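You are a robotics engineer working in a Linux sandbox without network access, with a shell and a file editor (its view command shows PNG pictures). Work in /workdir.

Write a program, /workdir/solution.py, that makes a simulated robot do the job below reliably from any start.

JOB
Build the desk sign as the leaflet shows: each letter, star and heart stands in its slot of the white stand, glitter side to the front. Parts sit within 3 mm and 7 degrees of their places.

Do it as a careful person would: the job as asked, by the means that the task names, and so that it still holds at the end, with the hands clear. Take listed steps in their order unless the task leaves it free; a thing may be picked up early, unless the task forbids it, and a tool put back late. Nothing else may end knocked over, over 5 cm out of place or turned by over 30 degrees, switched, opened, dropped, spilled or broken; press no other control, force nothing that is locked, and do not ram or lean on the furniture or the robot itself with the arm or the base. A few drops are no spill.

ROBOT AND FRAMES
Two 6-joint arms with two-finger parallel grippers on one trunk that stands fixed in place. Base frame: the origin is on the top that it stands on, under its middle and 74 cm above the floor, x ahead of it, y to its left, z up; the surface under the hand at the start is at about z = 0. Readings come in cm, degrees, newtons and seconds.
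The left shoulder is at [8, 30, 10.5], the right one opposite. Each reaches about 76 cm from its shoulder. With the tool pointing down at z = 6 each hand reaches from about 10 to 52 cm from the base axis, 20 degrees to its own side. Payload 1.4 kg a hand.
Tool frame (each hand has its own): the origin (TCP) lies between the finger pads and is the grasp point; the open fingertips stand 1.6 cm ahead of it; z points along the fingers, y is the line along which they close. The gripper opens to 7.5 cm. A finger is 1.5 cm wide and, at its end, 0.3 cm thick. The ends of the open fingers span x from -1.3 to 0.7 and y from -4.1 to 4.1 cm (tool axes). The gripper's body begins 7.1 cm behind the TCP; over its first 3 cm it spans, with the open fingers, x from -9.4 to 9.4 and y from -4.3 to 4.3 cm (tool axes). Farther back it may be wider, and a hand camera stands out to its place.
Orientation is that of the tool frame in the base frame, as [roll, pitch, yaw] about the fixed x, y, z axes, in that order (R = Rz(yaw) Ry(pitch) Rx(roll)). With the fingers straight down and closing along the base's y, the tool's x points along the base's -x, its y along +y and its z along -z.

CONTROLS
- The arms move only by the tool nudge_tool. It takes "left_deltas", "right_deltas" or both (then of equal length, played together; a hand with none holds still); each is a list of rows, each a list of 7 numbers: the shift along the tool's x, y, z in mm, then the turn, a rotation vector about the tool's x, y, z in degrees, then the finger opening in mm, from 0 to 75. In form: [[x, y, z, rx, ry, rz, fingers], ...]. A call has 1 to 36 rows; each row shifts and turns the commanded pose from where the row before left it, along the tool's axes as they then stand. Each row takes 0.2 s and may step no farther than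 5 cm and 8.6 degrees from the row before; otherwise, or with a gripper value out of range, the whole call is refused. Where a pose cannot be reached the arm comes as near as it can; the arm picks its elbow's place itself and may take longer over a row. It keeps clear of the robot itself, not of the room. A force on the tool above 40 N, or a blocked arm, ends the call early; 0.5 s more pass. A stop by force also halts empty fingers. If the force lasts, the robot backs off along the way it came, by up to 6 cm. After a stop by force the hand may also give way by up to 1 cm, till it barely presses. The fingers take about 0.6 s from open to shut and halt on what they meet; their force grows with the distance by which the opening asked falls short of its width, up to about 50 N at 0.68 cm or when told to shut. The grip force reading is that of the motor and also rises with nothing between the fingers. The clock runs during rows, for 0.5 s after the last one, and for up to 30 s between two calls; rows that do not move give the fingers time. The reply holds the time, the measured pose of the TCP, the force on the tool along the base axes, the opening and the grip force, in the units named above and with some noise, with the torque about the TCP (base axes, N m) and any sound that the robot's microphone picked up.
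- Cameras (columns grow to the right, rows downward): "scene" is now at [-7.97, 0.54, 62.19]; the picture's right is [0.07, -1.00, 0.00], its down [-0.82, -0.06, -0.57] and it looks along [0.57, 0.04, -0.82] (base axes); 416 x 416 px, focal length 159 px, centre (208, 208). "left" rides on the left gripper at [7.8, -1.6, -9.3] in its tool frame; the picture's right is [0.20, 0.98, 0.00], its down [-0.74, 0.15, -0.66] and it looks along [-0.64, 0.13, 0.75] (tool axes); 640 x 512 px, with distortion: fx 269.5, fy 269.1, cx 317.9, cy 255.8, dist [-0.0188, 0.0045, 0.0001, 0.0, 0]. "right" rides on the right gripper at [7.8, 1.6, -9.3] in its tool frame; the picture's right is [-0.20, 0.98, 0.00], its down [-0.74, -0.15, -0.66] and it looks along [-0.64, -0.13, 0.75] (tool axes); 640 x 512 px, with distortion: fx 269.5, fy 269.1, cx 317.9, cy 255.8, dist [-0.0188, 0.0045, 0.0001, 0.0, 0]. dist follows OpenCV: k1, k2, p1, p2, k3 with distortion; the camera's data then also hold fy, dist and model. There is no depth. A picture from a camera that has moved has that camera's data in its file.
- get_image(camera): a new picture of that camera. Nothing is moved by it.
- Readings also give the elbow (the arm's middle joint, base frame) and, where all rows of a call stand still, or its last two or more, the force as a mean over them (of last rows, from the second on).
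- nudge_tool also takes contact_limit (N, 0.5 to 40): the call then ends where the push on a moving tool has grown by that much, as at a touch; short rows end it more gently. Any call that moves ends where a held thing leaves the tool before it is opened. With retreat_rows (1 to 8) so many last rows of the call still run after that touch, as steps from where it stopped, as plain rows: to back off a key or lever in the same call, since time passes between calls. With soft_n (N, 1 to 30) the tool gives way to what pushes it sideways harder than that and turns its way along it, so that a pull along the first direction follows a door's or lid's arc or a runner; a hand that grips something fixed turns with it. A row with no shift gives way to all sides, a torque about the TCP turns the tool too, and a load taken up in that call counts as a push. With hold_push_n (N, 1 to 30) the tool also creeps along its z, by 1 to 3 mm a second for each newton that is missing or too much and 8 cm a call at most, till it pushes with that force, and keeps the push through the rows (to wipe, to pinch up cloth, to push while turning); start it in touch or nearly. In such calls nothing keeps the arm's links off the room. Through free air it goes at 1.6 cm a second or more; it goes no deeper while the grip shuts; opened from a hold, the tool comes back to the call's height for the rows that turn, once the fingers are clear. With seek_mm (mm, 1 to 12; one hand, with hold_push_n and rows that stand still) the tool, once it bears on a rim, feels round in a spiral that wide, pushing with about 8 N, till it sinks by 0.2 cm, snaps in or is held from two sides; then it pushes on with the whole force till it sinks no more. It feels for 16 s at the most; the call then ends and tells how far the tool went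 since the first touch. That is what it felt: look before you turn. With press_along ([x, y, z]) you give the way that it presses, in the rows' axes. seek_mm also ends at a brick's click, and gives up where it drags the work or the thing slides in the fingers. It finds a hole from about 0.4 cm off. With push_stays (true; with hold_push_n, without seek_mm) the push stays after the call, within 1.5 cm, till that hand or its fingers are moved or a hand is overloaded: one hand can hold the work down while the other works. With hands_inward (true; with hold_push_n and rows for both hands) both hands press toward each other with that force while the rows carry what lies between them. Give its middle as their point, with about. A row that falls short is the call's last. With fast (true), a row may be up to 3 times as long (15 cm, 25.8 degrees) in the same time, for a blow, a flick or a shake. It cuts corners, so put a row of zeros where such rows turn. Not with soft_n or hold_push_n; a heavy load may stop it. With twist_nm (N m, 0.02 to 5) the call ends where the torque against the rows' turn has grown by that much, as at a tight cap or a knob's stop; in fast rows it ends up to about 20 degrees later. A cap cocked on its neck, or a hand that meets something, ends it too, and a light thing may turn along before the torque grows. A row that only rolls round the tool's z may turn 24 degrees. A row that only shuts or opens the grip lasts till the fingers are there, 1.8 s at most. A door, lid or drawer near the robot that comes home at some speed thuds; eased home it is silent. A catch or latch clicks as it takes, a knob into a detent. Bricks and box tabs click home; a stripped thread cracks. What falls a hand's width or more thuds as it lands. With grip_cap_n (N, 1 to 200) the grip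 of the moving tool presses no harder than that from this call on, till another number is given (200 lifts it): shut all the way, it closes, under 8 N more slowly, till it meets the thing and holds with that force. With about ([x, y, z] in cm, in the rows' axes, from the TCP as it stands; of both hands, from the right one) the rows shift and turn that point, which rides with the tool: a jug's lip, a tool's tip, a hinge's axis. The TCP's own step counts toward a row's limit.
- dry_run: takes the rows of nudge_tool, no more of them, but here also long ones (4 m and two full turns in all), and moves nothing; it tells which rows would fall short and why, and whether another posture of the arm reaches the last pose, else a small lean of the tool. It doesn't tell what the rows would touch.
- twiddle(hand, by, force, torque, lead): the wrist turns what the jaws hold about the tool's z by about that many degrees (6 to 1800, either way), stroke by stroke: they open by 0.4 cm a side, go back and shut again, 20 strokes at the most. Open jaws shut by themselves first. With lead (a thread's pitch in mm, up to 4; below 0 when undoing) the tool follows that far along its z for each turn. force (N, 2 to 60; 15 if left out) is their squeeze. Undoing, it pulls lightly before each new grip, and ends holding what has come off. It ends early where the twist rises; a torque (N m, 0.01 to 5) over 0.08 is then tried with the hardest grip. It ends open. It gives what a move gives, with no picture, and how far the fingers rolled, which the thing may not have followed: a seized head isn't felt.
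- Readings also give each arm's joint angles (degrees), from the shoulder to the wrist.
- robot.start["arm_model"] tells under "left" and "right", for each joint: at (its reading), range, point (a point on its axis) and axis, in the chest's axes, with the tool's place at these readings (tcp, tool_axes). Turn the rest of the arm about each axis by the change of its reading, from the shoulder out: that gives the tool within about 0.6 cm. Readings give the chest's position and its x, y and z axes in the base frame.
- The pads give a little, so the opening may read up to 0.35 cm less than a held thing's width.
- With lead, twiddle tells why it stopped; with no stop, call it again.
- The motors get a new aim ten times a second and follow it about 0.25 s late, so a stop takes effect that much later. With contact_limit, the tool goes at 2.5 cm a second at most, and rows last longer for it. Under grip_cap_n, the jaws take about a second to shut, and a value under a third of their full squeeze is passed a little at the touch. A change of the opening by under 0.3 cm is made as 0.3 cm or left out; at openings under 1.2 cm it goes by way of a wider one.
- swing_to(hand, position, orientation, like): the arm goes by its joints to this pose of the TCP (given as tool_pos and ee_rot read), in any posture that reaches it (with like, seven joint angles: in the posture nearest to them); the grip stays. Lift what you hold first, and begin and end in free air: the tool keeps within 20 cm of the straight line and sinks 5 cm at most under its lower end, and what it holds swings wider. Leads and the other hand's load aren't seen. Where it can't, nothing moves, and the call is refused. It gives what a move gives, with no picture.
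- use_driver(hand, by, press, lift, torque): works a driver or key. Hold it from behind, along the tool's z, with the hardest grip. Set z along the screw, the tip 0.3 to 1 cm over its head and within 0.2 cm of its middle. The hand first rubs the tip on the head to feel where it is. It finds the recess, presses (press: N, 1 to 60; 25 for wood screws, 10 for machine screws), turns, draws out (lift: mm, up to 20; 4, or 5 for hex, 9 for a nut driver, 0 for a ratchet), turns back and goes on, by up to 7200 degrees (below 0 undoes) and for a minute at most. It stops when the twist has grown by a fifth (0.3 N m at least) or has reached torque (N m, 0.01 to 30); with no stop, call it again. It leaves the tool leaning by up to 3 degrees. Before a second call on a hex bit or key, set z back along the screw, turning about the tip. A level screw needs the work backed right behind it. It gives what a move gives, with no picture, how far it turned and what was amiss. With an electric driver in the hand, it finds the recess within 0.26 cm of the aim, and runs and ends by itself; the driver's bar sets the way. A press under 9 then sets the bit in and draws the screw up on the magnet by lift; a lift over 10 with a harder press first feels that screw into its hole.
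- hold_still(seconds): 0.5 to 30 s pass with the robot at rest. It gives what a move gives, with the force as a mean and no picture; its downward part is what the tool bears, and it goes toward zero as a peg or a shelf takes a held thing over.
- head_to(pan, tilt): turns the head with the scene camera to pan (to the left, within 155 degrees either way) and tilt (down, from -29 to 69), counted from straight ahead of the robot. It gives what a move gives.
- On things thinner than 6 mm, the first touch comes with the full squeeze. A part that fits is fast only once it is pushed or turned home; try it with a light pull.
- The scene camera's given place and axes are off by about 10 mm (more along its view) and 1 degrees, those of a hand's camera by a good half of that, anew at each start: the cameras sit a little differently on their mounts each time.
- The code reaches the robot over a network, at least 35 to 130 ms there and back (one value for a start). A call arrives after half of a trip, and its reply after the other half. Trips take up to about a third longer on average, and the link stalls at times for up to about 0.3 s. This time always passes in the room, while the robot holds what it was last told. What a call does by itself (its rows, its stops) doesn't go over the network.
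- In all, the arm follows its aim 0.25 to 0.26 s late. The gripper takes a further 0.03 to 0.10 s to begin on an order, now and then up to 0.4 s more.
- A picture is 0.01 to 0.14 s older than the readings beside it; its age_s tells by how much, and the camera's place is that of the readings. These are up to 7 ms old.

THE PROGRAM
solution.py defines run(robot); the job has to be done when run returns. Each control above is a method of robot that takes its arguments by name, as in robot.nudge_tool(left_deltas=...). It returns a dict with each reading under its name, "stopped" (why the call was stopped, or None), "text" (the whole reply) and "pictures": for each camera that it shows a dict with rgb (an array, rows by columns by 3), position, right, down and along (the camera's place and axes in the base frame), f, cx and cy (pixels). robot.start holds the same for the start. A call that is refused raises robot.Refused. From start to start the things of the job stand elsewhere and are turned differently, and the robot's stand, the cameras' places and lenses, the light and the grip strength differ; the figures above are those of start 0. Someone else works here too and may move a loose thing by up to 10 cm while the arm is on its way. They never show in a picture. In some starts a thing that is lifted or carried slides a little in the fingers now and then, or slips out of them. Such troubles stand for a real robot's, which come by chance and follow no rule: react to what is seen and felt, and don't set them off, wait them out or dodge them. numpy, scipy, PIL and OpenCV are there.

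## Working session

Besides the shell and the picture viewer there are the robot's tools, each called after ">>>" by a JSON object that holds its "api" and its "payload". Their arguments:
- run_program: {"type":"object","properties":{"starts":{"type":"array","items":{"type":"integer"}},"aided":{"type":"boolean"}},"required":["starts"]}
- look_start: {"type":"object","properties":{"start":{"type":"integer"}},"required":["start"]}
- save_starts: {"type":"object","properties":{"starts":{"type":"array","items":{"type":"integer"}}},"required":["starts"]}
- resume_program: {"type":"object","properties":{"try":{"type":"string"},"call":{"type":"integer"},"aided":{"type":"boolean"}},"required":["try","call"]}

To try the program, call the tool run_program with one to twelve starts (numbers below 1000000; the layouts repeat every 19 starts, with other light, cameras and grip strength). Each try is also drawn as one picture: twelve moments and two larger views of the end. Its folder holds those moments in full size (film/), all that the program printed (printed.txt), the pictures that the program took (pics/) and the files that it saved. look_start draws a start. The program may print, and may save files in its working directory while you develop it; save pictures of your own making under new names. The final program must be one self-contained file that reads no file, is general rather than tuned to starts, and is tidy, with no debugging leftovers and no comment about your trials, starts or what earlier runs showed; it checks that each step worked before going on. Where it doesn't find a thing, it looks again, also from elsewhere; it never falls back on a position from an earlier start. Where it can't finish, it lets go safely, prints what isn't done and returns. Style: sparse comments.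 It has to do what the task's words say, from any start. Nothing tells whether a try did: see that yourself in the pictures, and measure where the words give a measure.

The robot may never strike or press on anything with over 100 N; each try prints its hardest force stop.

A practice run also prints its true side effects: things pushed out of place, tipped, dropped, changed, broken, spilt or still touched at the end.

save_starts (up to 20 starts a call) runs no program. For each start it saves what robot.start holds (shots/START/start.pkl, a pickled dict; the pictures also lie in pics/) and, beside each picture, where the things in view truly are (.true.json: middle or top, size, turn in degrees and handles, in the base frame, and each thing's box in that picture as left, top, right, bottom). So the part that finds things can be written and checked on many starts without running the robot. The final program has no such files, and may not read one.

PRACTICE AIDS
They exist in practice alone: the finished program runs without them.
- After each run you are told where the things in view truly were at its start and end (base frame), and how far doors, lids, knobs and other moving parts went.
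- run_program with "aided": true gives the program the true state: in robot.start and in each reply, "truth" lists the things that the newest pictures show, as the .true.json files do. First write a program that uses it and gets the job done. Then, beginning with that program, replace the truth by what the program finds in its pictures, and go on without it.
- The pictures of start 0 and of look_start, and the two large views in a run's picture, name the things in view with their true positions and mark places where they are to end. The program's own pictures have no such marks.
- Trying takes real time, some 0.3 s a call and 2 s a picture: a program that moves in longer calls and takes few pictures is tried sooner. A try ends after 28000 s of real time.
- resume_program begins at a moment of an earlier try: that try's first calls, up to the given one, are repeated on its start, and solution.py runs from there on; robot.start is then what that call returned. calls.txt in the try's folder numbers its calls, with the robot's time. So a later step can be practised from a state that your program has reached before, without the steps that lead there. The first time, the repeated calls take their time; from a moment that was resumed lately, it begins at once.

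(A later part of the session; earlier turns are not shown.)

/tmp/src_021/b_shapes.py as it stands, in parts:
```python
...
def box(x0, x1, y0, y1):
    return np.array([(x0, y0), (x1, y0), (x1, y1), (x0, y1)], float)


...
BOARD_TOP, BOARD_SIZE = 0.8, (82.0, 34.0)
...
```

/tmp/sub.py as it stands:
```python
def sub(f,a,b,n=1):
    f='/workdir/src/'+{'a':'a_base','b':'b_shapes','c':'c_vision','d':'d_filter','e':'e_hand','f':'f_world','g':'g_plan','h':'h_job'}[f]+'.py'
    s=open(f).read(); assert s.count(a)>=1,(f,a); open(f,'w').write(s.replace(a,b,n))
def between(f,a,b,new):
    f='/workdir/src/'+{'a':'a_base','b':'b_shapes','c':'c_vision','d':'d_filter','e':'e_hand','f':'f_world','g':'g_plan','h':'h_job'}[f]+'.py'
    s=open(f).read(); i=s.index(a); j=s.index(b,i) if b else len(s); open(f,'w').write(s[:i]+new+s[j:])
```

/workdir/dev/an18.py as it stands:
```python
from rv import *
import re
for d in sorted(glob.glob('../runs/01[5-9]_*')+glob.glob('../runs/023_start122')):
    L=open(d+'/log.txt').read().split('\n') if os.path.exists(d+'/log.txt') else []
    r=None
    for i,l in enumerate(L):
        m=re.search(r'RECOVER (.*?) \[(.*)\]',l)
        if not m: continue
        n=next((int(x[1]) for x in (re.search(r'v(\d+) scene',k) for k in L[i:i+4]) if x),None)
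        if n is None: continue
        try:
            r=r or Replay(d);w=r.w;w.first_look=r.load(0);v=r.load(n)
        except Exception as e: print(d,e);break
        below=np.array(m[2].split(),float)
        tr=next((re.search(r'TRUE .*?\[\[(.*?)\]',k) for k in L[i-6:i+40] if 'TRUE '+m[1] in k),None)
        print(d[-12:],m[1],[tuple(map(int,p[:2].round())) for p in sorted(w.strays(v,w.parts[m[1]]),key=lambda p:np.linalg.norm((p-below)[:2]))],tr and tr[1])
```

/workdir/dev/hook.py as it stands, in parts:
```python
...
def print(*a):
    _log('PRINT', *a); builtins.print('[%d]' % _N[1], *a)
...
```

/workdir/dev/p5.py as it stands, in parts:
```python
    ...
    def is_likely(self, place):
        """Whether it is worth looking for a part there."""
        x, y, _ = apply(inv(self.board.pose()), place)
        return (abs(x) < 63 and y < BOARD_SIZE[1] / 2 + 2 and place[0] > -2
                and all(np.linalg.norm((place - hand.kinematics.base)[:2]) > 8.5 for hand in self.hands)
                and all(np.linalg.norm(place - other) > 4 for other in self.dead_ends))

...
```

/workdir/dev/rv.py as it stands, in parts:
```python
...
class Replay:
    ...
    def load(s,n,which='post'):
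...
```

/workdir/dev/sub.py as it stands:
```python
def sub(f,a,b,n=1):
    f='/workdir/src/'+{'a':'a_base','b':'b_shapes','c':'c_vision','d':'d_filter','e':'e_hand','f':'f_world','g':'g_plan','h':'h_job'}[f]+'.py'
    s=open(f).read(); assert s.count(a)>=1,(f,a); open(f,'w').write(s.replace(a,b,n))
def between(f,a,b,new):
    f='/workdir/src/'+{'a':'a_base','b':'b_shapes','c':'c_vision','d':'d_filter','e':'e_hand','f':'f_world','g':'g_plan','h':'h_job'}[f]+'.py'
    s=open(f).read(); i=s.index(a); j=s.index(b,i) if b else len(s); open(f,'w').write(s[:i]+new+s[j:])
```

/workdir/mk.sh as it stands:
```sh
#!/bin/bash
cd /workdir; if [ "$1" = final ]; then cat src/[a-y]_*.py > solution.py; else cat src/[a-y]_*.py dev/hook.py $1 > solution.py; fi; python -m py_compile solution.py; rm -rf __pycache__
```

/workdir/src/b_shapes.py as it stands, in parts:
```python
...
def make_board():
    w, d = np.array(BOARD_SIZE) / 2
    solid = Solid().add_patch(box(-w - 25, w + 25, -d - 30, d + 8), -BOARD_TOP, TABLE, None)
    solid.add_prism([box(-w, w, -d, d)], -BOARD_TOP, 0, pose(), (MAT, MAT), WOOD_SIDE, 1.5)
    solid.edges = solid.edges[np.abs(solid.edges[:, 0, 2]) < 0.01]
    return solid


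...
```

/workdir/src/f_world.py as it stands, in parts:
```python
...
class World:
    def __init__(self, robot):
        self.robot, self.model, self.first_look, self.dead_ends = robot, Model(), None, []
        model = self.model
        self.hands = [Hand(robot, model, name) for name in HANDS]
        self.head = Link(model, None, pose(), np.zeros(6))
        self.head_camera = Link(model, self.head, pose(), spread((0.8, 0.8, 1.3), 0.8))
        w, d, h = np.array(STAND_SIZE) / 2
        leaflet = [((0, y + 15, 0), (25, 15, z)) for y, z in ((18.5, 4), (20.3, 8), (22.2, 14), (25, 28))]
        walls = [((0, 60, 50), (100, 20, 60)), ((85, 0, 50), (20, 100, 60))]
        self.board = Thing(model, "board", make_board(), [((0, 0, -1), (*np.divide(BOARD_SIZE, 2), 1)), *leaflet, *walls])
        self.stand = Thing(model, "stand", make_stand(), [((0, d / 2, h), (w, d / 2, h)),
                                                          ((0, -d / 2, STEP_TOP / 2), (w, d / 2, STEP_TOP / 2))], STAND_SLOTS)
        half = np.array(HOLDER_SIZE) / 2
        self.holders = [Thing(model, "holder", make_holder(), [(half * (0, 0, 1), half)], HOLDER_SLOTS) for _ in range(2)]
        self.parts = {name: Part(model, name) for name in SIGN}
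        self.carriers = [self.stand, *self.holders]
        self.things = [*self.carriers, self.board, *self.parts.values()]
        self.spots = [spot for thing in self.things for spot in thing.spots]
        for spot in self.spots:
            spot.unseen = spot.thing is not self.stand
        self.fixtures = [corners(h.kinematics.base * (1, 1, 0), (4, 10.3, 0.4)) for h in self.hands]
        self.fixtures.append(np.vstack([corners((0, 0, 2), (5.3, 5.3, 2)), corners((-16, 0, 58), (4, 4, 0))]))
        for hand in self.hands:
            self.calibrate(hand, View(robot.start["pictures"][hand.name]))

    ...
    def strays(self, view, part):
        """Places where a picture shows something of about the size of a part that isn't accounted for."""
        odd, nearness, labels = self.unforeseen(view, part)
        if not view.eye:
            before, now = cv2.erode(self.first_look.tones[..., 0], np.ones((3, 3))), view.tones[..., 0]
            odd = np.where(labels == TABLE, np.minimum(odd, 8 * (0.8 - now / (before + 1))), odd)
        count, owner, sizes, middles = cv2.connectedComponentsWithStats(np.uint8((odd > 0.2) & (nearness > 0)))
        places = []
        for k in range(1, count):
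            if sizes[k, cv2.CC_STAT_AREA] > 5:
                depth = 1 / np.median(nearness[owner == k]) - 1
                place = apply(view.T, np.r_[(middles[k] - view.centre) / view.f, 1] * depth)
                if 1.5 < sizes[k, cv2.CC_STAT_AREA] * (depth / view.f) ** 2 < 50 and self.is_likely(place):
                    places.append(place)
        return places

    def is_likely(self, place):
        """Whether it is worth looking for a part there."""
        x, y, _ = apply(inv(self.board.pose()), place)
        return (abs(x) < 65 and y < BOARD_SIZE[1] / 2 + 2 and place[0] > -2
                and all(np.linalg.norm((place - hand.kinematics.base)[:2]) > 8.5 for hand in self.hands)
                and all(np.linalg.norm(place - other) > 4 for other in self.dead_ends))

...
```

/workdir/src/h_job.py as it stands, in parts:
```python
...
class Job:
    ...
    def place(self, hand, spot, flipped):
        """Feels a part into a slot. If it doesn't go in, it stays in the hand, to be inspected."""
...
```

View /workdir/z.png

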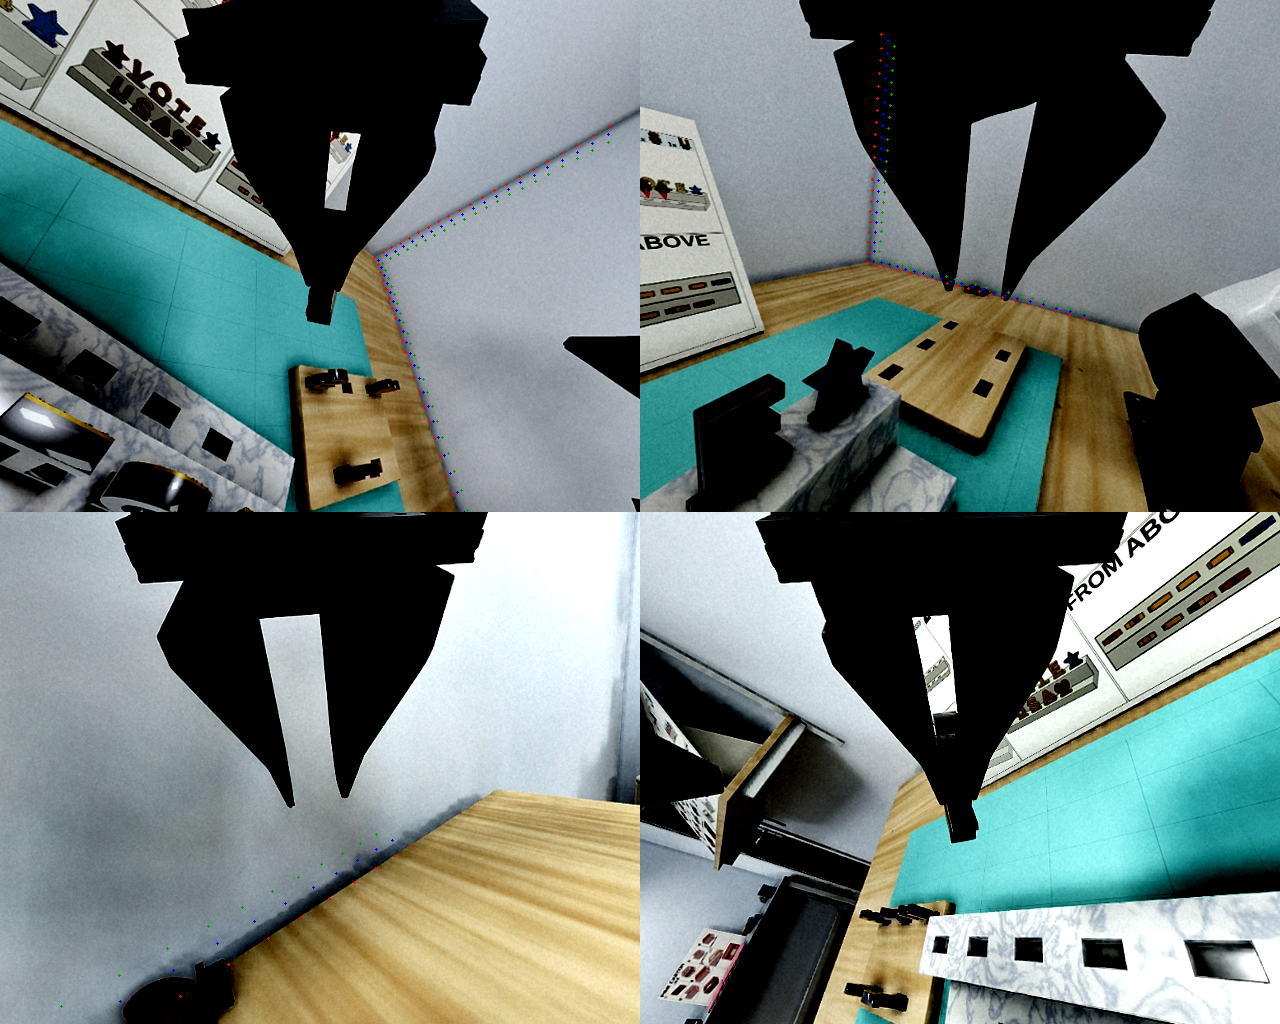

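```bash
cd /workdir/dev; python - <<'EOF'
from sub import *
sub('f','walls = [((0, 60, 50), (100, 20, 60)), ((85, 0, 50), (20, 100, 60))]','walls = [((0, 60, 50), (100, 20, 60)), ((81.5, 0, 50), (20, 100, 60)), ((-82, 50, 50), (20, 40, 60))]')
sub('f','abs(x) < 65 and','abs(x) < 63 and')
sub('b','box(-w - 25, w + 25, -d - 30, d + 8)','box(-w - 21, w + 21, -d - 26, d + 8)')
EOF
python an18.py | tail -4; python - <<'EOF'
from rv import *
r=Replay('../runs/025_start122');w=r.w
for n in range(2,60):
    v=r.load(n)
    if v.eye: print(n,[tuple(map(int,p.round())) for p in w.strays(v,w.parts['heart'])],end='; ')
EOF
```

```text
023_start122 S [(37, -24)] None
023_start122 heart [] None
023_start122 heart [(36, -62)] None
023_start122 heart [(36, -62)] None
2 [(38, -61, 1)]; 3 [(38, -61, 1)]; 4 [(37, -61, 1)]; 5 [(38, -61, 1)]; 6 [(32, -42, 1)]; 7 [(38, -61, 0)]; 8 []; 9 [(37, -61, 0)]; 10 [(53, -16, 1), (3, -59, 0), (38, -61, 0)]; 11 [(53, -9, 1)]; 12 [(53, 3, 1)]; 13 [(51, -19, 1), (53, -18, 1)]; 14 [(52, 0, 1), (53, 0, 1), (38, -60, 0)]; 15 [(37, -61, 1), (53, -7, 1)]; 16 [(53, -13, 1)]; 17 [(53, -2, 1), (38, -60, 0)]; 18 []; 19 [(53, -4, 1), (38, -60, 0)]; 20 [(6, -59, 0), (38, -61, 0)]; 21 []; 22 [(53, 10, 1), (27, 3, 4), (37, -61, 0)]; 23 [(26, 6, 4), (53, -4, 1)]; 24 [(27, 1, 4), (53, 6, 1)]; 25 [(53, 12, 1)]; 26 [(27, 1, 4), (53, 6, 1)]; 27 [(53, -17, 1)]; 28 []; 29 []; 30 []; 31 []; 32 [(53, -9, 1)]; 33 [(54, 4, 1)]; 34 [(53, 8, 1)]; 35 [(52, -1, 1), (53, 45, 0)]; 36 [(38, -61, 0)]; 37 [(52, -1, 1), (53, 44, 0)]; 38 []; 39 []; 40 []; 41 []; 42 []; 43 [(7, 55, 0)]; 44 []; 45 []; 46 []; 47 []; 48 []; 49 []; 50 []; 51 []; 54 [(38, -61, 1)]; 55 [(37, -61, 1)]; 56 [(38, -61, 1)]; 57 [(38, -61, 0)]; 58 [(30, -42, 1), (38, -61, 1)]; 59 []; 
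```

```bash
cd /workdir/dev; python - <<'EOF'
from sub import *
sub('b','box(-w - 21, w + 21, -d - 26, d + 8)','box(-w - 25, w + 25, -d - 26, d + 8)')
sub('f','and self.is_likely(place):','and self.is_likely(place, 0 if view.eye else 3):')
sub('f','def is_likely(self, place):','def is_likely(self, place, margin):')
sub('f','(abs(x) < 63 and y < BOARD_SIZE[1] / 2 + 2 and place[0] > -2','(abs(x) < 61.5 + margin and y < BOARD_SIZE[1] / 2 + 0.7 + margin and place[0] > 0')
EOF
python an18.py | cut -c1-70 | sed -n '2p;23,30p'; python - <<'EOF'
from rv import *
r=Replay('../runs/025_start122');w=r.w
for n in range(2,60):
    v=r.load(n)
    if v.eye: print(n,*[tuple(map(int,p.round())) for p in w.strays(v,w.parts['heart']) if np.linalg.norm(p-(38,-61,1))>3],end='; ')
EOF
```

```text
018_start114 blue star [(57, 11)] 55.3, 10.9, 2.8
018_start117 blue star [] None
018_start117 blue star [] None
018_start117 blue star [] None
018_start117 heart [(43, -19)] 43.6, -19.6, 1.4
023_start122 S [(37, -24)] None
023_start122 heart [(36, -62)] None
023_start122 heart [(36, -62)] None
023_start122 heart [(36, -62)] None
2; 3; 4; 5; 6 (32, -42, 1); 7; 8; 9; 10 (2, -61, 0); 11; 12; 13 (51, -19, 1); 14 (52, 0, 1); 15; 16; 17; 18; 19; 20 (5, -61, 0); 21; 22 (27, 3, 4); 23 (26, 6, 4); 24 (27, 1, 4); 25; 26 (27, 1, 4); 27; 28; 29; 30; 31; 32; 33; 34; 35; 36; 37; 38; 39; 40; 41; 42; 43; 44; 45; 46; 47; 48; 49; 50; 51; 54; 55; 56; 57; 58 (30, -42, 1); 59; 
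```

```bash
cd /workdir; ./mk.sh; cd dev; timeout 560 python mock.py 9 flat 2>&1 | tail -4; cat > ok.py <<'EOF'
import sys,glob,re
for d in sorted(glob.glob('/workdir/runs/%s_*'%sys.argv[1])):
    L=open(d+'/log.txt').read()
    print(d[-8:],'!!',len(re.findall(r'!! (?!None)',L)),'lag',len(re.findall(r'!! None',L)),'slips',[round(float(m.split()[4])) for m in re.findall(r'refit True \[(.*?)\]',L) if max(map(abs,map(float,m.split())))>2.5],'refitF',L.count('refit False'),'Fmax',max([float(x) for x in re.findall(r'F \[[^,]*,[^,]*, ([-\d.]+)\]',L)],default=0),re.findall(r"real .*",L))
EOF
```

```text
   MOCK heart seated [-0.66 -0.42 -2.63]
[531] The sign is built.
[531] real 116 cpu 156 {'survey': 2, 'pick': 14, 'recover': 1, 'gather': 1, 'inspect': 2, 'pass': 1, 'land': 28, 'confirm': 2}
MOCK result all done 280
```

>>> {"api": "run_program", "payload": {"starts": [128,129,130,131,132,133,134,135,136,137,138,139]}}

```text
start 128: the program ran to its end; ended at 674 s after 431 calls; force stops 0; side effects: none; picture: runs/026_start128/film.png
truly, at the start (base frame, cm): sign stand middle [27.0, 9.2, 3.9], turned -90.0 degrees; standing star middle [24.0, -16.7, 4.1], turned -90.0 degrees; standing v letter middle [33.0, -20.3, 4.0], turned -90.0 degrees; standing o letter middle [24.0, -23.9, 4.2], turned -90.0 degrees; standing t letter middle [24.0, 35.1, 4.0], turned 90.0 degrees; standing e letter middle [33.0, 45.5, 4.0], turned -90.0 degrees; standing star middle [33.0, 38.7, 4.1], turned -90.0 degrees; standing u letter middle [33.0, 31.9, 4.1], turned 90.0 degrees; standing s letter middle [33.0, -13.5, 4.1], turned 90.0 degrees; standing heart middle [33.0, -27.1, 3.9], turned -90.0 degrees; letter holder middle [28.5, 38.7, 1.7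], turned -90.0 degrees; letter holder middle [28.5, -20.3, 1.7], turned -90.0 degrees; work board middle [34.0, 9.2, 0.4], turned -90.0 degrees; sign leaflet middle [62.5, 9.2, 13.3], turned -90.0 degrees
truly, at the end (base frame, cm): sign stand middle [27.0, 9.2, 3.9], turned -90.0 degrees; standing star middle [29.4, 22.2, 8.6], turned -90.0 degrees; standing v letter middle [29.4, 17.0, 8.5], turned -90.0 degrees; standing o letter middle [29.4, 11.8, 8.7], turned -90.0 degrees; standing t letter middle [29.4, 6.6, 8.5], turned -90.0 degrees; standing e letter middle [29.4, 1.4, 8.5], turned -90.0 degrees; standing star middle [29.4, -3.8, 8.6], turned -90.0 degrees; standing u letter middle [24.3, 17.0, 4.6], turned -90.0 degrees; standing s letter middle [24.3, 11.8, 4.6], turned -90.0 degrees; standing a letter middle [24.3, 6.6, 4.6], turned -90.0 degrees; standing heart middle [24.3, 1.4, 4.4], turned -89.0 degrees; letter holder middle [28.5, 38.7, 1.7], turned -90.0 degrees; letter holder middle [28.7, -20.3, 1.7], turned -89.0 degrees; work board middle [34.0, 9.2, 0.4], turned -90.0 degrees; sign leaflet middle [62.5, 9.2, 13.3], turned -90.0 degrees
[431] The sign is built.
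[431] real 836 cpu 59 {'survey': 1, 'pick': 12, 'land': 28, 'inspect': 1, 'confirm': 2}

start 129: the program ran to its end; ended at 751 s after 454 calls; force stops 0; side effects: none; picture: runs/026_start129/film.png
truly, at the start (base frame, cm): sign stand middle [27.0, -0.8, 3.9], turned -90.0 degrees; standing star middle [24.0, -26.7, 4.1], turned -90.0 degrees; standing v letter middle [33.0, -30.3, 4.0], turned -90.0 degrees; standing o letter middle [24.0, -33.9, 4.2], turned -90.0 degrees; standing t letter middle [24.0, 25.1, 4.0], turned 90.0 degrees; standing e letter middle [33.0, 35.5, 4.0], turned -90.0 degrees; standing star middle [33.0, 28.7, 4.1], turned -90.0 degrees; standing u letter middle [33.0, 21.9, 4.1], turned 90.0 degrees; standing s letter middle [33.0, -23.5, 4.1], turned 90.0 degrees; standing a letter middle [24.0, 32.3, 4.1], turned -90.0 degrees; standing heart middle [33.0, -37.1, 3.9], turned -90.0 degrees; letter holder middle [28.5, 28.7, 1.7], turned -90.0 degrees; letter holder middle [28.5, -30.3, 1.7], turned -90.0 degrees; work board middle [34.0, -0.8, 0.4], turned -90.0 degrees; sign leaflet middle [62.5, -0.8, 13.3], turned -90.0 degrees
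truly, at the end (base frame, cm): sign stand middle [27.0, -0.8, 3.9], turned -90.0 degrees; standing star middle [29.4, 12.2, 8.6], turned -90.0 degrees; standing v letter middle [29.4, 7.0, 8.5], turned -90.0 degrees; standing o letter middle [29.4, 1.8, 8.7], turned -90.0 degrees; standing t letter middle [29.4, -3.4, 8.5], turned -90.0 degrees; standing e letter middle [29.4, -8.6, 8.5], turned -90.0 degrees; standing star middle [29.4, -13.8, 8.6], turned -89.0 degrees; standing u letter middle [24.3, 7.0, 4.6], turned -90.0 degrees; standing s letter middle [24.3, 1.8, 4.6], turned -90.0 degrees; standing a letter middle [24.3, -3.4, 4.6], turned -90.0 degrees; standing heart middle [24.3, -8.6, 4.4], turned -90.0 degrees; letter holder middle [28.7, 28.7, 1.7], turned -89.0 degrees; letter holder middle [29.1, -30.3, 1.7], turned -89.0 degrees; work board middle [34.0, -0.8, 0.4], turned -90.0 degrees
[454] The sign is built.
[454] real 959 cpu 57 {'survey': 1, 'pick': 10, 'land': 34, 'inspect': 4, 'confirm': 1}

start 130: the program ran to its end; ended at 953 s after 589 calls; force stops 0; side effects: none; picture: runs/026_start130/film.png
truly, at the start (base frame, cm): sign stand middle [27.0, 9.2, 3.9], turned -90.0 degrees; standing star middle [24.0, -16.7, 4.1], turned -90.0 degrees; standing v letter middle [33.0, -20.3, 4.0], turned -90.0 degrees; standing o letter middle [24.0, -23.9, 4.2], turned -90.0 degrees; standing t letter middle [24.0, 35.1, 4.0], turned 90.0 degrees; standing e letter middle [33.0, 45.5, 4.0], turned -90.0 degrees; standing star middle [33.0, 38.7, 4.1], turned -90.0 degrees; standing u letter middle [33.0, 31.9, 4.1], turned 90.0 degrees; standing s letter middle [33.0, -13.5, 4.1], turned 90.0 degrees; standing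 heart middle [33.0, -27.1, 3.9], turned -90.0 degrees; letter holder middle [28.5, 38.7, 1.7], turned -90.0 degrees; letter holder middle [28.5, -20.3, 1.7], turned -90.0 degrees; work board middle [34.0, 9.2, 0.4], turned -90.0 degrees; sign leaflet middle [62.5, 9.2, 13.3], turned -90.0 degrees
truly, at the end (base frame, cm): sign stand middle [27.0, 9.2, 3.9], turned -90.0 degrees; standing star middle [29.4, 22.2, 8.6], turned -90.0 degrees; standing v letter middle [29.4, 17.0, 8.5], turned -90.0 degrees; standing o letter middle [29.4, 11.8, 8.7], turned -90.0 degrees; standing t letter middle [29.4, 6.6, 8.5], turned -90.0 degrees; standing e letter middle [29.4, 1.4, 8.5], turned -90.0 degrees; standing star middle [29.4, -3.8, 8.6], turned -90.0 degrees; standing u letter middle [24.3, 17.0, 4.6], turned -90.0 degrees; standing s letter middle [24.3, 11.8, 4.6], turned -89.0 degrees; standing a letter middle [24.3, 6.6, 4.6], turned -90.0 degrees; standing heart middle [24.3, 1.4, 4.4], turned -90.0 degrees; letter holder middle [28.4, 38.7, 1.7], turned -90.0 degrees; letter holder middle [28.5, -20.3, 1.7], turned -90.0 degrees; work board middle [34.0, 9.2, 0.4], turned -90.0 degrees; sign leaflet middle [62.5, 9.2, 13.3], turned -90.0 degrees
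[589] The sign is built.
[589] real 1175 cpu 77 {'survey': 1, 'pick': 12, 'land': 46, 'inspect': 6, 'confirm': 2}

start 131: the program ran to its end; ended at 654 s after 388 calls; force stops 0; side effects: none; picture: runs/026_start131/film.png
truly, at the start (base frame, cm): sign stand middle [27.0, -0.8, 3.9], turned -90.0 degrees; standing star middle [24.0, -26.7, 4.1], turned -90.0 degrees; standing v letter middle [33.0, -30.3, 4.0], turned -90.0 degrees; standing o letter middle [24.0, -33.9, 4.2], turned -90.0 degrees; standing t letter middle [24.0, 25.1, 4.0], turned 90.0 degrees; standing e letter middle [33.0, 35.5, 4.0], turned -90.0 degrees; standing star middle [33.0, 28.7, 4.1], turned -90.0 degrees; standing u letter middle [33.0, 21.9, 4.1], turned 90.0 degrees; standing s letter middle [33.0, -23.5, 4.1], turned 90.0 degrees; standing a letter middle [24.0, 32.3, 4.1], turned -90.0 degrees; standing heart middle [33.0, -37.1, 3.9], turned -90.0 degrees; letter holder middle [28.5, 28.7, 1.7], turned -90.0 degrees; letter holder middle [28.5, -30.3, 1.7], turned -90.0 degrees; work board middle [34.0, -0.8, 0.4], turned -90.0 degrees; sign leaflet middle [62.5, -0.8, 13.3], turned -90.0 degrees
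truly, at the end (base frame, cm): sign stand middle [27.0, -0.8, 3.9], turned -90.0 degrees; standing star middle [29.4, 12.2, 8.6], turned -90.0 degrees; standing v letter middle [29.4, 7.0, 8.5], turned -90.0 degrees; standing o letter middle [29.4, 1.8, 8.7], turned -90.0 degrees; standing t letter middle [29.4, -3.4, 8.5], turned -90.0 degrees; standing e letter middle [29.4, -8.6, 8.5], turned -90.0 degrees; standing star middle [29.4, -13.8, 8.6], turned -90.0 degrees; standing u letter middle [24.3, 7.0, 4.6], turned -90.0 degrees; standing s letter middle [24.3, 1.8, 4.6], turned -90.0 degrees; standing a letter middle [24.3, -3.4, 4.6], turned -90.0 degrees; standing heart middle [24.3, -8.6, 4.4], turned -90.0 degrees; letter holder middle [29.0, -30.3, 1.7], turned -89.0 degrees; letter holder middle [28.5, 28.7, 1.7], turned -90.0 degrees; work board middle [34.0, -0.8, 0.4], turned -90.0 degrees
[388] The sign is built.
[388] real 820 cpu 54 {'survey': 1, 'pick': 10, 'land': 24, 'inspect': 2, 'confirm': 1}

start 132: the program ran to its end; ended at 845 s after 500 calls; force stops 0; side effects: none; picture: runs/026_start132/film.png
truly, at the start (base frame, cm): sign stand middle [27.0, -0.8, 3.9], turned -90.0 degrees; standing star middle [24.0, -26.7, 4.1], turned -90.0 degrees; standing v letter middle [33.0, -30.3, 4.0], turned -90.0 degrees; standing o letter middle [24.0, -33.9, 4.2], turned -90.0 degrees; standing t letter middle [24.0, 25.1, 4.0], turned 90.0 degrees; standing e letter middle [33.0, 35.5, 4.0], turned -90.0 degrees; standing star middle [33.0, 28.7, 4.1], turned -90.0 degrees; standing u letter middle [33.0, 21.9, 4.1], turned 90.0 degrees; standing s letter middle [33.0, -23.5, 4.1], turned 90.0 degrees; standing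 a letter middle [24.0, 32.3, 4.1], turned -90.0 degrees; standing heart middle [33.0, -37.1, 3.9], turned -90.0 degrees; letter holder middle [28.5, -30.3, 1.7], turned -90.0 degrees; letter holder middle [28.5, 28.7, 1.7], turned -90.0 degrees; work board middle [34.0, -0.8, 0.4], turned -90.0 degrees; sign leaflet middle [62.5, -0.8, 13.3], turned -90.0 degrees
truly, at the end (base frame, cm): sign stand middle [27.0, -0.8, 3.9], turned -90.0 degrees; standing star middle [29.4, 12.2, 8.6], turned -90.0 degrees; standing v letter middle [29.4, 7.0, 8.5], turned -90.0 degrees; standing o letter middle [29.4, 1.8, 8.7], turned -90.0 degrees; standing t letter middle [29.4, -3.4, 8.5], turned -90.0 degrees; standing e letter middle [29.4, -8.6, 8.5], turned -90.0 degrees; standing star middle [29.4, -13.8, 8.6], turned -89.0 degrees; standing u letter middle [24.3, 7.0, 4.6], turned -90.0 degrees; standing s letter middle [24.3, 1.8, 4.6], turned -90.0 degrees; standing a letter middle [24.3, -3.4, 4.6], turned -90.0 degrees; standing heart middle [24.3, -8.6, 4.4], turned -90.0 degrees; letter holder middle [28.5, -30.3, 1.7], turned -90.0 degrees; letter holder middle [28.7, 28.7, 1.7], turned -90.0 degrees; work board middle [34.0, -0.8, 0.4], turned -90.0 degrees
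[500] The sign is built.
[500] real 1061 cpu 61 {'survey': 1, 'pick': 10, 'land': 48, 'inspect': 4, 'confirm': 1}

start 133: the program ran to its end; ended at 591 s after 371 calls; force stops 0; side effects: none; picture: runs/026_start133/film.png
truly, at the start (base frame, cm): sign stand middle [32.0, 4.2, 3.9], turned -90.0 degrees; standing star middle [29.0, -21.7, 4.1], turned -90.0 degrees; standing v letter middle [38.0, -25.3, 4.0], turned -90.0 degrees; standing o letter middle [29.0, -28.9, 4.2], turned -90.0 degrees; standing t letter middle [29.0, 30.1, 4.0], turned 90.0 degrees; standing e letter middle [38.0, 40.5, 4.0], turned -90.0 degrees; standing star middle [38.0, 33.7, 4.1], turned -90.0 degrees; standing u letter middle [38.0, 26.9, 4.1], turned 90.0 degrees; standing s letter middle [38.0, -18.5, 4.1], turned 90.0 degrees; standing a letter middle [29.0, 37.3, 4.1], turned -90.0 degrees; standing heart middle [38.0, -32.1, 3.9], turned -90.0 degrees; letter holder middle [33.5, 33.7, 1.7], turned -90.0 degrees; letter holder middle [33.5, -25.3, 1.7], turned -90.0 degrees; work board middle [39.0, 4.2, 0.4], turned -90.0 degrees; sign leaflet middle [67.8, 0.7, 13.3], turned -90.0 degrees
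truly, at the end (base frame, cm): sign stand middle [32.0, 4.2, 3.9], turned -90.0 degrees; standing star middle [34.4, 17.2, 8.6], turned -90.0 degrees; standing v letter middle [34.4, 12.0, 8.5], turned -90.0 degrees; standing o letter middle [34.4, 6.8, 8.7], turned -90.0 degrees; standing t letter middle [34.4, 1.6, 8.5], turned -90.0 degrees; standing e letter middle [34.4, -3.6, 8.5], turned -90.0 degrees; standing star middle [34.4, -8.8, 8.6], turned -90.0 degrees; standing u letter middle [29.3, 12.0, 4.6], turned -90.0 degrees; standing s letter middle [29.3, 6.8, 4.6], turned -90.0 degrees; standing a letter middle [29.3, 1.6, 4.6], turned -90.0 degrees; standing heart middle [29.3, -3.6, 4.4], turned -90.0 degrees; letter holder middle [33.7, -25.3, 1.7], turned -90.0 degrees; letter holder middle [33.8, 33.7, 1.7], turned -90.0 degrees; work board middle [39.0, 4.2, 0.4], turned -90.0 degrees
[371] The sign is built.
[371] real 736 cpu 53 {'survey': 1, 'pick': 10, 'land': 24, 'inspect': 1, 'confirm': 2}

start 134: the program ran to its end; ended at 793 s after 482 calls; force stops 0; side effects: none; picture: runs/026_start134/film.png
truly, at the start (base frame, cm): sign stand middle [30.8, 13.9, 3.8], turned -34.0 degrees; standing star middle [29.0, -11.7, 4.1], turned -90.0 degrees; standing v letter middle [38.0, -15.3, 4.0], turned -90.0 degrees; standing o letter middle [29.0, -18.9, 4.2], turned -90.0 degrees; standing t letter middle [29.0, 40.1, 4.0], turned 90.0 degrees; standing e letter middle [38.0, 50.5, 4.0], turned -90.0 degrees; standing star middle [38.0, 43.7, 4.1], turned -90.0 degrees; standing u letter middle [38.0, 36.9, 4.1], turned 90.0 degrees; standing s letter middle [38.0, -8.5, 4.1], turned 90.0 degrees; standing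 a letter middle [29.0, 47.3, 4.1], turned -90.0 degrees; standing heart middle [38.0, -22.1, 3.9], turned -90.0 degrees; letter holder middle [33.5, 43.7, 1.7], turned -90.0 degrees; letter holder middle [33.5, -15.3, 1.7], turned -90.0 degrees; work board middle [39.0, 14.2, 0.4], turned -90.0 degrees
truly, at the end (base frame, cm): sign stand middle [30.8, 13.9, 3.8], turned -34.0 degrees; standing star middle [21.4, 23.2, 8.4], turned -34.0 degrees; standing v letter middle [25.7, 20.3, 8.4], turned -34.0 degrees; standing o letter middle [30.0, 17.4, 8.6], turned -34.0 degrees; standing t letter middle [34.3, 14.5, 8.5], turned -34.0 degrees; standing e letter middle [38.6, 11.5, 8.5], turned -34.0 degrees; standing star middle [42.9, 8.6, 8.6], turned -34.0 degrees; standing u letter middle [22.8, 16.1, 4.4], turned -35.0 degrees; standing s letter middle [27.1, 13.1, 4.5], turned -34.0 degrees; standing a letter middle [31.4, 10.2, 4.5], turned -34.0 degrees; standing heart middle [35.7, 7.3, 4.4], turned -34.0 degrees; letter holder middle [33.6, 43.7, 1.7], turned -89.0 degrees; letter holder middle [33.6, -15.3, 1.7], turned -89.0 degrees; work board middle [39.0, 14.2, 0.4], turned -90.0 degrees; sign leaflet middle [67.5, 14.2, 13.3], turned -90.0 degrees
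[482] The sign is built.
[482] real 965 cpu 67 {'survey': 1, 'pick': 15, 'land': 30, 'confirm': 1}

start 135: the program ran to its end; ended at 656 s after 421 calls; force stops 0; side effects: none; picture: runs/026_start135/film.png
truly, at the start (base frame, cm): sign stand middle [27.0, 9.2, 3.9], turned -90.0 degrees; standing star middle [24.0, -16.7, 4.1], turned -90.0 degrees; standing v letter middle [33.0, -20.3, 4.0], turned -90.0 degrees; standing o letter middle [24.0, -23.9, 4.2], turned -90.0 degrees; standing t letter middle [24.0, 35.1, 4.0], turned 90.0 degrees; standing e letter middle [33.0, 45.5, 4.0], turned -90.0 degrees; standing star middle [33.0, 38.7, 4.1], turned -90.0 degrees; standing u letter middle [33.0, 31.9, 4.1], turned 90.0 degrees; standing s letter middle [33.0, -13.5, 4.1], turned 90.0 degrees; standing heart middle [33.0, -27.1, 3.9], turned -90.0 degrees; letter holder middle [28.5, 38.7, 1.7], turned -90.0 degrees; letter holder middle [28.5, -20.3, 1.7], turned -90.0 degrees; work board middle [34.0, 9.2, 0.4], turned -90.0 degrees; sign leaflet middle [62.9, 10.6, 13.3], turned -90.0 degrees
truly, at the end (base frame, cm): sign stand middle [27.0, 9.2, 3.9], turned -90.0 degrees; standing star middle [29.4, 22.2, 8.6], turned -90.0 degrees; standing v letter middle [29.4, 17.0, 8.5], turned -90.0 degrees; standing o letter middle [29.4, 11.8, 8.7], turned -90.0 degrees; standing t letter middle [29.4, 6.6, 8.5], turned -90.0 degrees; standing e letter middle [29.4, 1.4, 8.5], turned -90.0 degrees; standing star middle [29.4, -3.8, 8.6], turned -90.0 degrees; standing u letter middle [24.3, 17.0, 4.6], turned -90.0 degrees; standing s letter middle [24.3, 11.8, 4.6], turned -90.0 degrees; standing a letter middle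 [24.3, 6.6, 4.6], turned -90.0 degrees; standing heart middle [24.3, 1.4, 4.4], turned -90.0 degrees; letter holder middle [28.6, 38.7, 1.7], turned -90.0 degrees; letter holder middle [28.4, -20.3, 1.7], turned -90.0 degrees; work board middle [34.0, 9.2, 0.4], turned -90.0 degrees; sign leaflet middle [62.9, 10.6, 13.3], turned -90.0 degrees
[421] The sign is built.
[421] real 781 cpu 53 {'survey': 1, 'pick': 12, 'land': 24, 'inspect': 1, 'confirm': 2}

start 136: the program ran to its end; ended at 606 s after 376 calls; force stops 0; side effects: none; picture: runs/026_start136/film.png
truly, at the start (base frame, cm): sign stand middle [32.0, 4.2, 3.9], turned -90.0 degrees; standing star middle [29.0, -21.7, 4.1], turned -90.0 degrees; standing v letter middle [38.0, -25.3, 4.0], turned -90.0 degrees; standing o letter middle [29.0, -28.9, 4.2], turned -90.0 degrees; standing t letter middle [29.0, 30.1, 4.0], turned 90.0 degrees; standing e letter middle [38.0, 40.5, 4.0], turned -90.0 degrees; standing star middle [38.0, 33.7, 4.1], turned -90.0 degrees; standing u letter middle [38.0, 26.9, 4.1], turned 90.0 degrees; standing s letter middle [38.0, -18.5, 4.1], turned 90.0 degrees; standing a letter middle [29.0, 37.3, 4.1], turned -90.0 degrees; standing heart middle [38.0, -32.1, 3.9], turned -90.0 degrees; letter holder middle [33.5, 33.7, 1.7], turned -90.0 degrees; letter holder middle [33.5, -25.3, 1.7], turned -90.0 degrees; work board middle [39.0, 4.2, 0.4], turned -90.0 degrees; sign leaflet middle [68.2, 1.0, 13.3], turned -90.0 degrees
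truly, at the end (base frame, cm): sign stand middle [32.0, 4.2, 3.9], turned -90.0 degrees; standing star middle [34.4, 17.2, 8.6], turned -89.0 degrees; standing v letter middle [34.4, 12.0, 8.5], turned -90.0 degrees; standing o letter middle [34.4, 6.8, 8.7], turned -90.0 degrees; standing t letter middle [34.4, 1.6, 8.5], turned -90.0 degrees; standing e letter middle [34.4, -3.6, 8.5], turned -89.0 degrees; standing star middle [34.4, -8.8, 8.6], turned -90.0 degrees; standing u letter middle [29.3, 12.0, 4.6], turned -90.0 degrees; standing s letter middle [29.3, 6.8, 4.6], turned -90.0 degrees; standing a letter middle [29.3, 1.6, 4.6], turned -90.0 degrees; standing heart middle [29.3, -3.6, 4.4], turned -90.0 degrees; letter holder middle [33.8, -25.4, 1.7], turned -88.0 degrees; letter holder middle [33.5, 33.7, 1.7], turned -90.0 degrees; work board middle [39.0, 4.2, 0.4], turned -90.0 degrees
[376] The sign is built.
[376] real 755 cpu 52 {'survey': 1, 'pick': 10, 'land': 28, 'inspect': 1, 'confirm': 2}

start 137: the program ran to its end; ended at 921 s after 549 calls; force stops 0; side effects: none; picture: runs/026_start137/film.png
truly, at the start (base frame, cm): sign stand middle [27.0, 9.2, 3.9], turned -90.0 degrees; standing star middle [24.0, -16.7, 4.1], turned -90.0 degrees; standing v letter middle [33.0, -20.3, 4.0], turned -90.0 degrees; standing o letter middle [24.0, -23.9, 4.2], turned -90.0 degrees; standing t letter middle [24.0, 35.1, 4.0], turned 90.0 degrees; standing e letter middle [33.0, 45.5, 4.0], turned -90.0 degrees; standing star middle [33.0, 38.7, 4.1], turned -90.0 degrees; standing u letter middle [33.0, 31.9, 4.1], turned 90.0 degrees; standing s letter middle [33.0, -13.5, 4.1], turned 90.0 degrees; standing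 heart middle [33.0, -27.1, 3.9], turned -90.0 degrees; letter holder middle [28.5, 38.7, 1.7], turned -90.0 degrees; letter holder middle [28.5, -20.3, 1.7], turned -90.0 degrees; work board middle [34.0, 9.2, 0.4], turned -90.0 degrees; sign leaflet middle [62.8, 9.3, 13.3], turned -92.0 degrees
truly, at the end (base frame, cm): sign stand middle [27.0, 9.2, 3.9], turned -90.0 degrees; standing star middle [29.4, 22.2, 8.6], turned -90.0 degrees; standing v letter middle [29.4, 17.0, 8.5], turned -90.0 degrees; standing o letter middle [29.4, 11.8, 8.7], turned -90.0 degrees; standing t letter middle [29.4, 6.6, 8.5], turned -90.0 degrees; standing e letter middle [29.4, 1.4, 8.5], turned -90.0 degrees; standing star middle [29.4, -3.8, 8.6], turned -90.0 degrees; standing u letter middle [24.3, 17.0, 4.6], turned -90.0 degrees; standing s letter middle [24.3, 11.8, 4.6], turned -90.0 degrees; standing a letter middle [24.3, 6.6, 4.6], turned -90.0 degrees; standing heart middle [24.3, 1.4, 4.4], turned -90.0 degrees; letter holder middle [28.4, 38.7, 1.7], turned -90.0 degrees; letter holder middle [28.5, -20.2, 1.7], turned -90.0 degrees; work board middle [34.0, 9.2, 0.4], turned -90.0 degrees; sign leaflet middle [62.8, 9.3, 13.3], turned -92.0 degrees
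[549] The sign is built.
[549] real 1111 cpu 69 {'survey': 1, 'pick': 13, 'land': 50, 'inspect': 2, 'confirm': 2}

start 138: the program ran to its end; ended at 797 s after 507 calls; force stops 0; side effects: none; picture: runs/026_start138/film.png
truly, at the start (base frame, cm): sign stand middle [32.0, 9.2, 3.9], turned -90.0 degrees; standing star middle [29.0, -16.7, 4.1], turned -90.0 degrees; standing v letter middle [38.0, -20.3, 4.0], turned -90.0 degrees; standing o letter middle [29.0, -23.9, 4.2], turned -90.0 degrees; standing t letter middle [29.0, 35.1, 4.0], turned 90.0 degrees; standing e letter middle [38.0, 45.5, 4.0], turned -90.0 degrees; standing star middle [38.0, 38.7, 4.1], turned -90.0 degrees; standing u letter middle [38.0, 31.9, 4.1], turned 90.0 degrees; standing s letter middle [38.0, -13.5, 4.1], turned 90.0 degrees; standing a letter middle [29.0, 42.3, 4.1], turned -90.0 degrees; standing heart middle [38.0, -27.1, 3.9], turned -90.0 degrees; letter holder middle [33.5, 38.7, 1.7], turned -90.0 degrees; letter holder middle [33.5, -20.3, 1.7], turned -90.0 degrees; work board middle [39.0, 9.2, 0.4], turned -90.0 degrees; sign leaflet middle [68.0, 7.6, 13.3], turned -89.0 degrees
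truly, at the end (base frame, cm): sign stand middle [32.0, 9.2, 3.9], turned -90.0 degrees; standing star middle [34.4, 22.2, 8.6], turned -90.0 degrees; standing v letter middle [34.4, 17.0, 8.5], turned -90.0 degrees; standing o letter middle [34.4, 11.8, 8.7], turned -90.0 degrees; standing t letter middle [34.4, 6.6, 8.5], turned -90.0 degrees; standing e letter middle [34.4, 1.4, 8.5], turned -90.0 degrees; standing star middle [34.4, -3.8, 8.6], turned -90.0 degrees; standing u letter middle [29.3, 17.0, 4.6], turned -90.0 degrees; standing s letter middle [29.3, 11.8, 4.6], turned -90.0 degrees; standing a letter middle [29.3, 6.6, 4.6], turned -90.0 degrees; standing heart middle [29.3, 1.4, 4.4], turned -90.0 degrees; letter holder middle [33.5, -20.3, 1.7], turned -90.0 degrees; letter holder middle [33.8, 38.7, 1.7], turned -90.0 degrees; work board middle [39.0, 9.2, 0.4], turned -90.0 degrees
[507] The sign is built.
[507] real 993 cpu 68 {'survey': 1, 'pick': 11, 'land': 34, 'inspect': 6, 'confirm': 2}

start 139: the program ran to its end; ended at 2640 s after 1961 calls; force stops 0; side effects: none; picture: runs/026_start139/film.png
truly, at the start (base frame, cm): sign stand middle [30.2, 8.8, 3.9], turned 44.0 degrees; standing star middle [24.0, -16.7, 4.1], turned -90.0 degrees; standing v letter middle [33.0, -20.3, 4.0], turned -90.0 degrees; standing o letter middle [24.0, -23.9, 4.2], turned -90.0 degrees; standing t letter middle [24.0, 35.1, 4.0], turned 90.0 degrees; standing e letter middle [33.0, 45.5, 4.0], turned -90.0 degrees; standing star middle [33.0, 38.7, 4.1], turned -90.0 degrees; standing u letter middle [33.0, 31.9, 4.1], turned 90.0 degrees; standing s letter middle [33.0, -13.5, 4.1], turned 90.0 degrees; standing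 heart middle [33.0, -27.1, 3.9], turned -90.0 degrees; letter holder middle [28.5, 38.7, 1.7], turned -90.0 degrees; letter holder middle [28.5, -20.3, 1.7], turned -90.0 degrees; work board middle [34.0, 9.2, 0.4], turned -90.0 degrees; sign leaflet middle [62.6, 11.1, 13.3], turned -91.0 degrees
truly, at the end (base frame, cm): sign stand middle [30.2, 8.8, 3.9], turned 44.0 degrees; standing star middle [24.1, -16.7, 4.1], turned -90.0 degrees; standing v letter middle [12.4, 15.2, 2.7], turned -2.0 degrees; standing o letter middle [24.1, -23.9, 4.2], turned -90.0 degrees; standing t letter middle [24.0, 35.1, 4.0], turned 90.0 degrees; standing e letter middle [33.0, 45.5, 4.0], turned -90.0 degrees; standing star middle [33.0, 38.7, 4.1], turned -90.0 degrees; standing u letter middle [33.0, 31.9, 4.1], turned 90.0 degrees; standing s letter middle [33.1, -13.5, 4.1], turned 90.0 degrees; standing a letter middle [24.0, 42.3, 4.1], turned -90.0 degrees; standing heart middle [33.1, -27.1, 3.9], turned -90.0 degrees; letter holder middle [28.5, 38.7, 1.7], turned -90.0 degrees; letter holder middle [28.6, -20.3, 1.7], turned -90.0 degrees; work board middle [34.0, 9.2, 0.4], turned -90.0 degrees; sign leaflet middle [62.6, 11.1, 13.3], turned -91.0 degrees
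[56] Looking again: the stand isn't where it was.
[126] Looking again: the stand isn't where it was.
[193] Looking again: the stand isn't where it was.
[260] Looking again: the stand isn't where it was.
[327] Looking again: the stand isn't where it was.
[394] Looking again: the stand isn't where it was.
[461] Looking again: the stand isn't where it was.
[528] Looking again: the stand isn't where it was.
[595] Looking again: the stand isn't where it was.
[662] Looking again: the stand isn't where it was.
[729] Looking again: the stand isn't where it was.
[796] Looking again: the stand isn't where it was.
[863] Looking again: the stand isn't where it was.
[930] Looking again: the stand isn't where it was.
[997] Looking again: the stand isn't where it was.
[1064] Looking again: the stand isn't where it was.
[1131] Looking again: the stand isn't where it was.
[1198] Looking again: the stand isn't where it was.
[1265] Looking again: the stand isn't where it was.
[1332] Looking again: the stand isn't where it was.
[1399] Looking again: the stand isn't where it was.
[1466] Looking again: the stand isn't where it was.
[1533] Looking again: the stand isn't where it was.
[1600] Looking again: the stand isn't where it was.
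[1667] Looking again: the stand isn't where it was.
[1734] Looking again: the stand isn't where it was.
[1801] Looking again: the stand isn't where it was.
[1868] Looking again: the stand isn't where it was.
[1935] Looking again: the stand isn't where it was.
[1958] Looking again: the holder isn't where it was.
[1961] Not done: red star, V, O, T, E, blue star, U, S, A, heart.
[1961] real 3357 cpu 646 {'survey': 30, 'pick': 2, 'inspect': 28}
```

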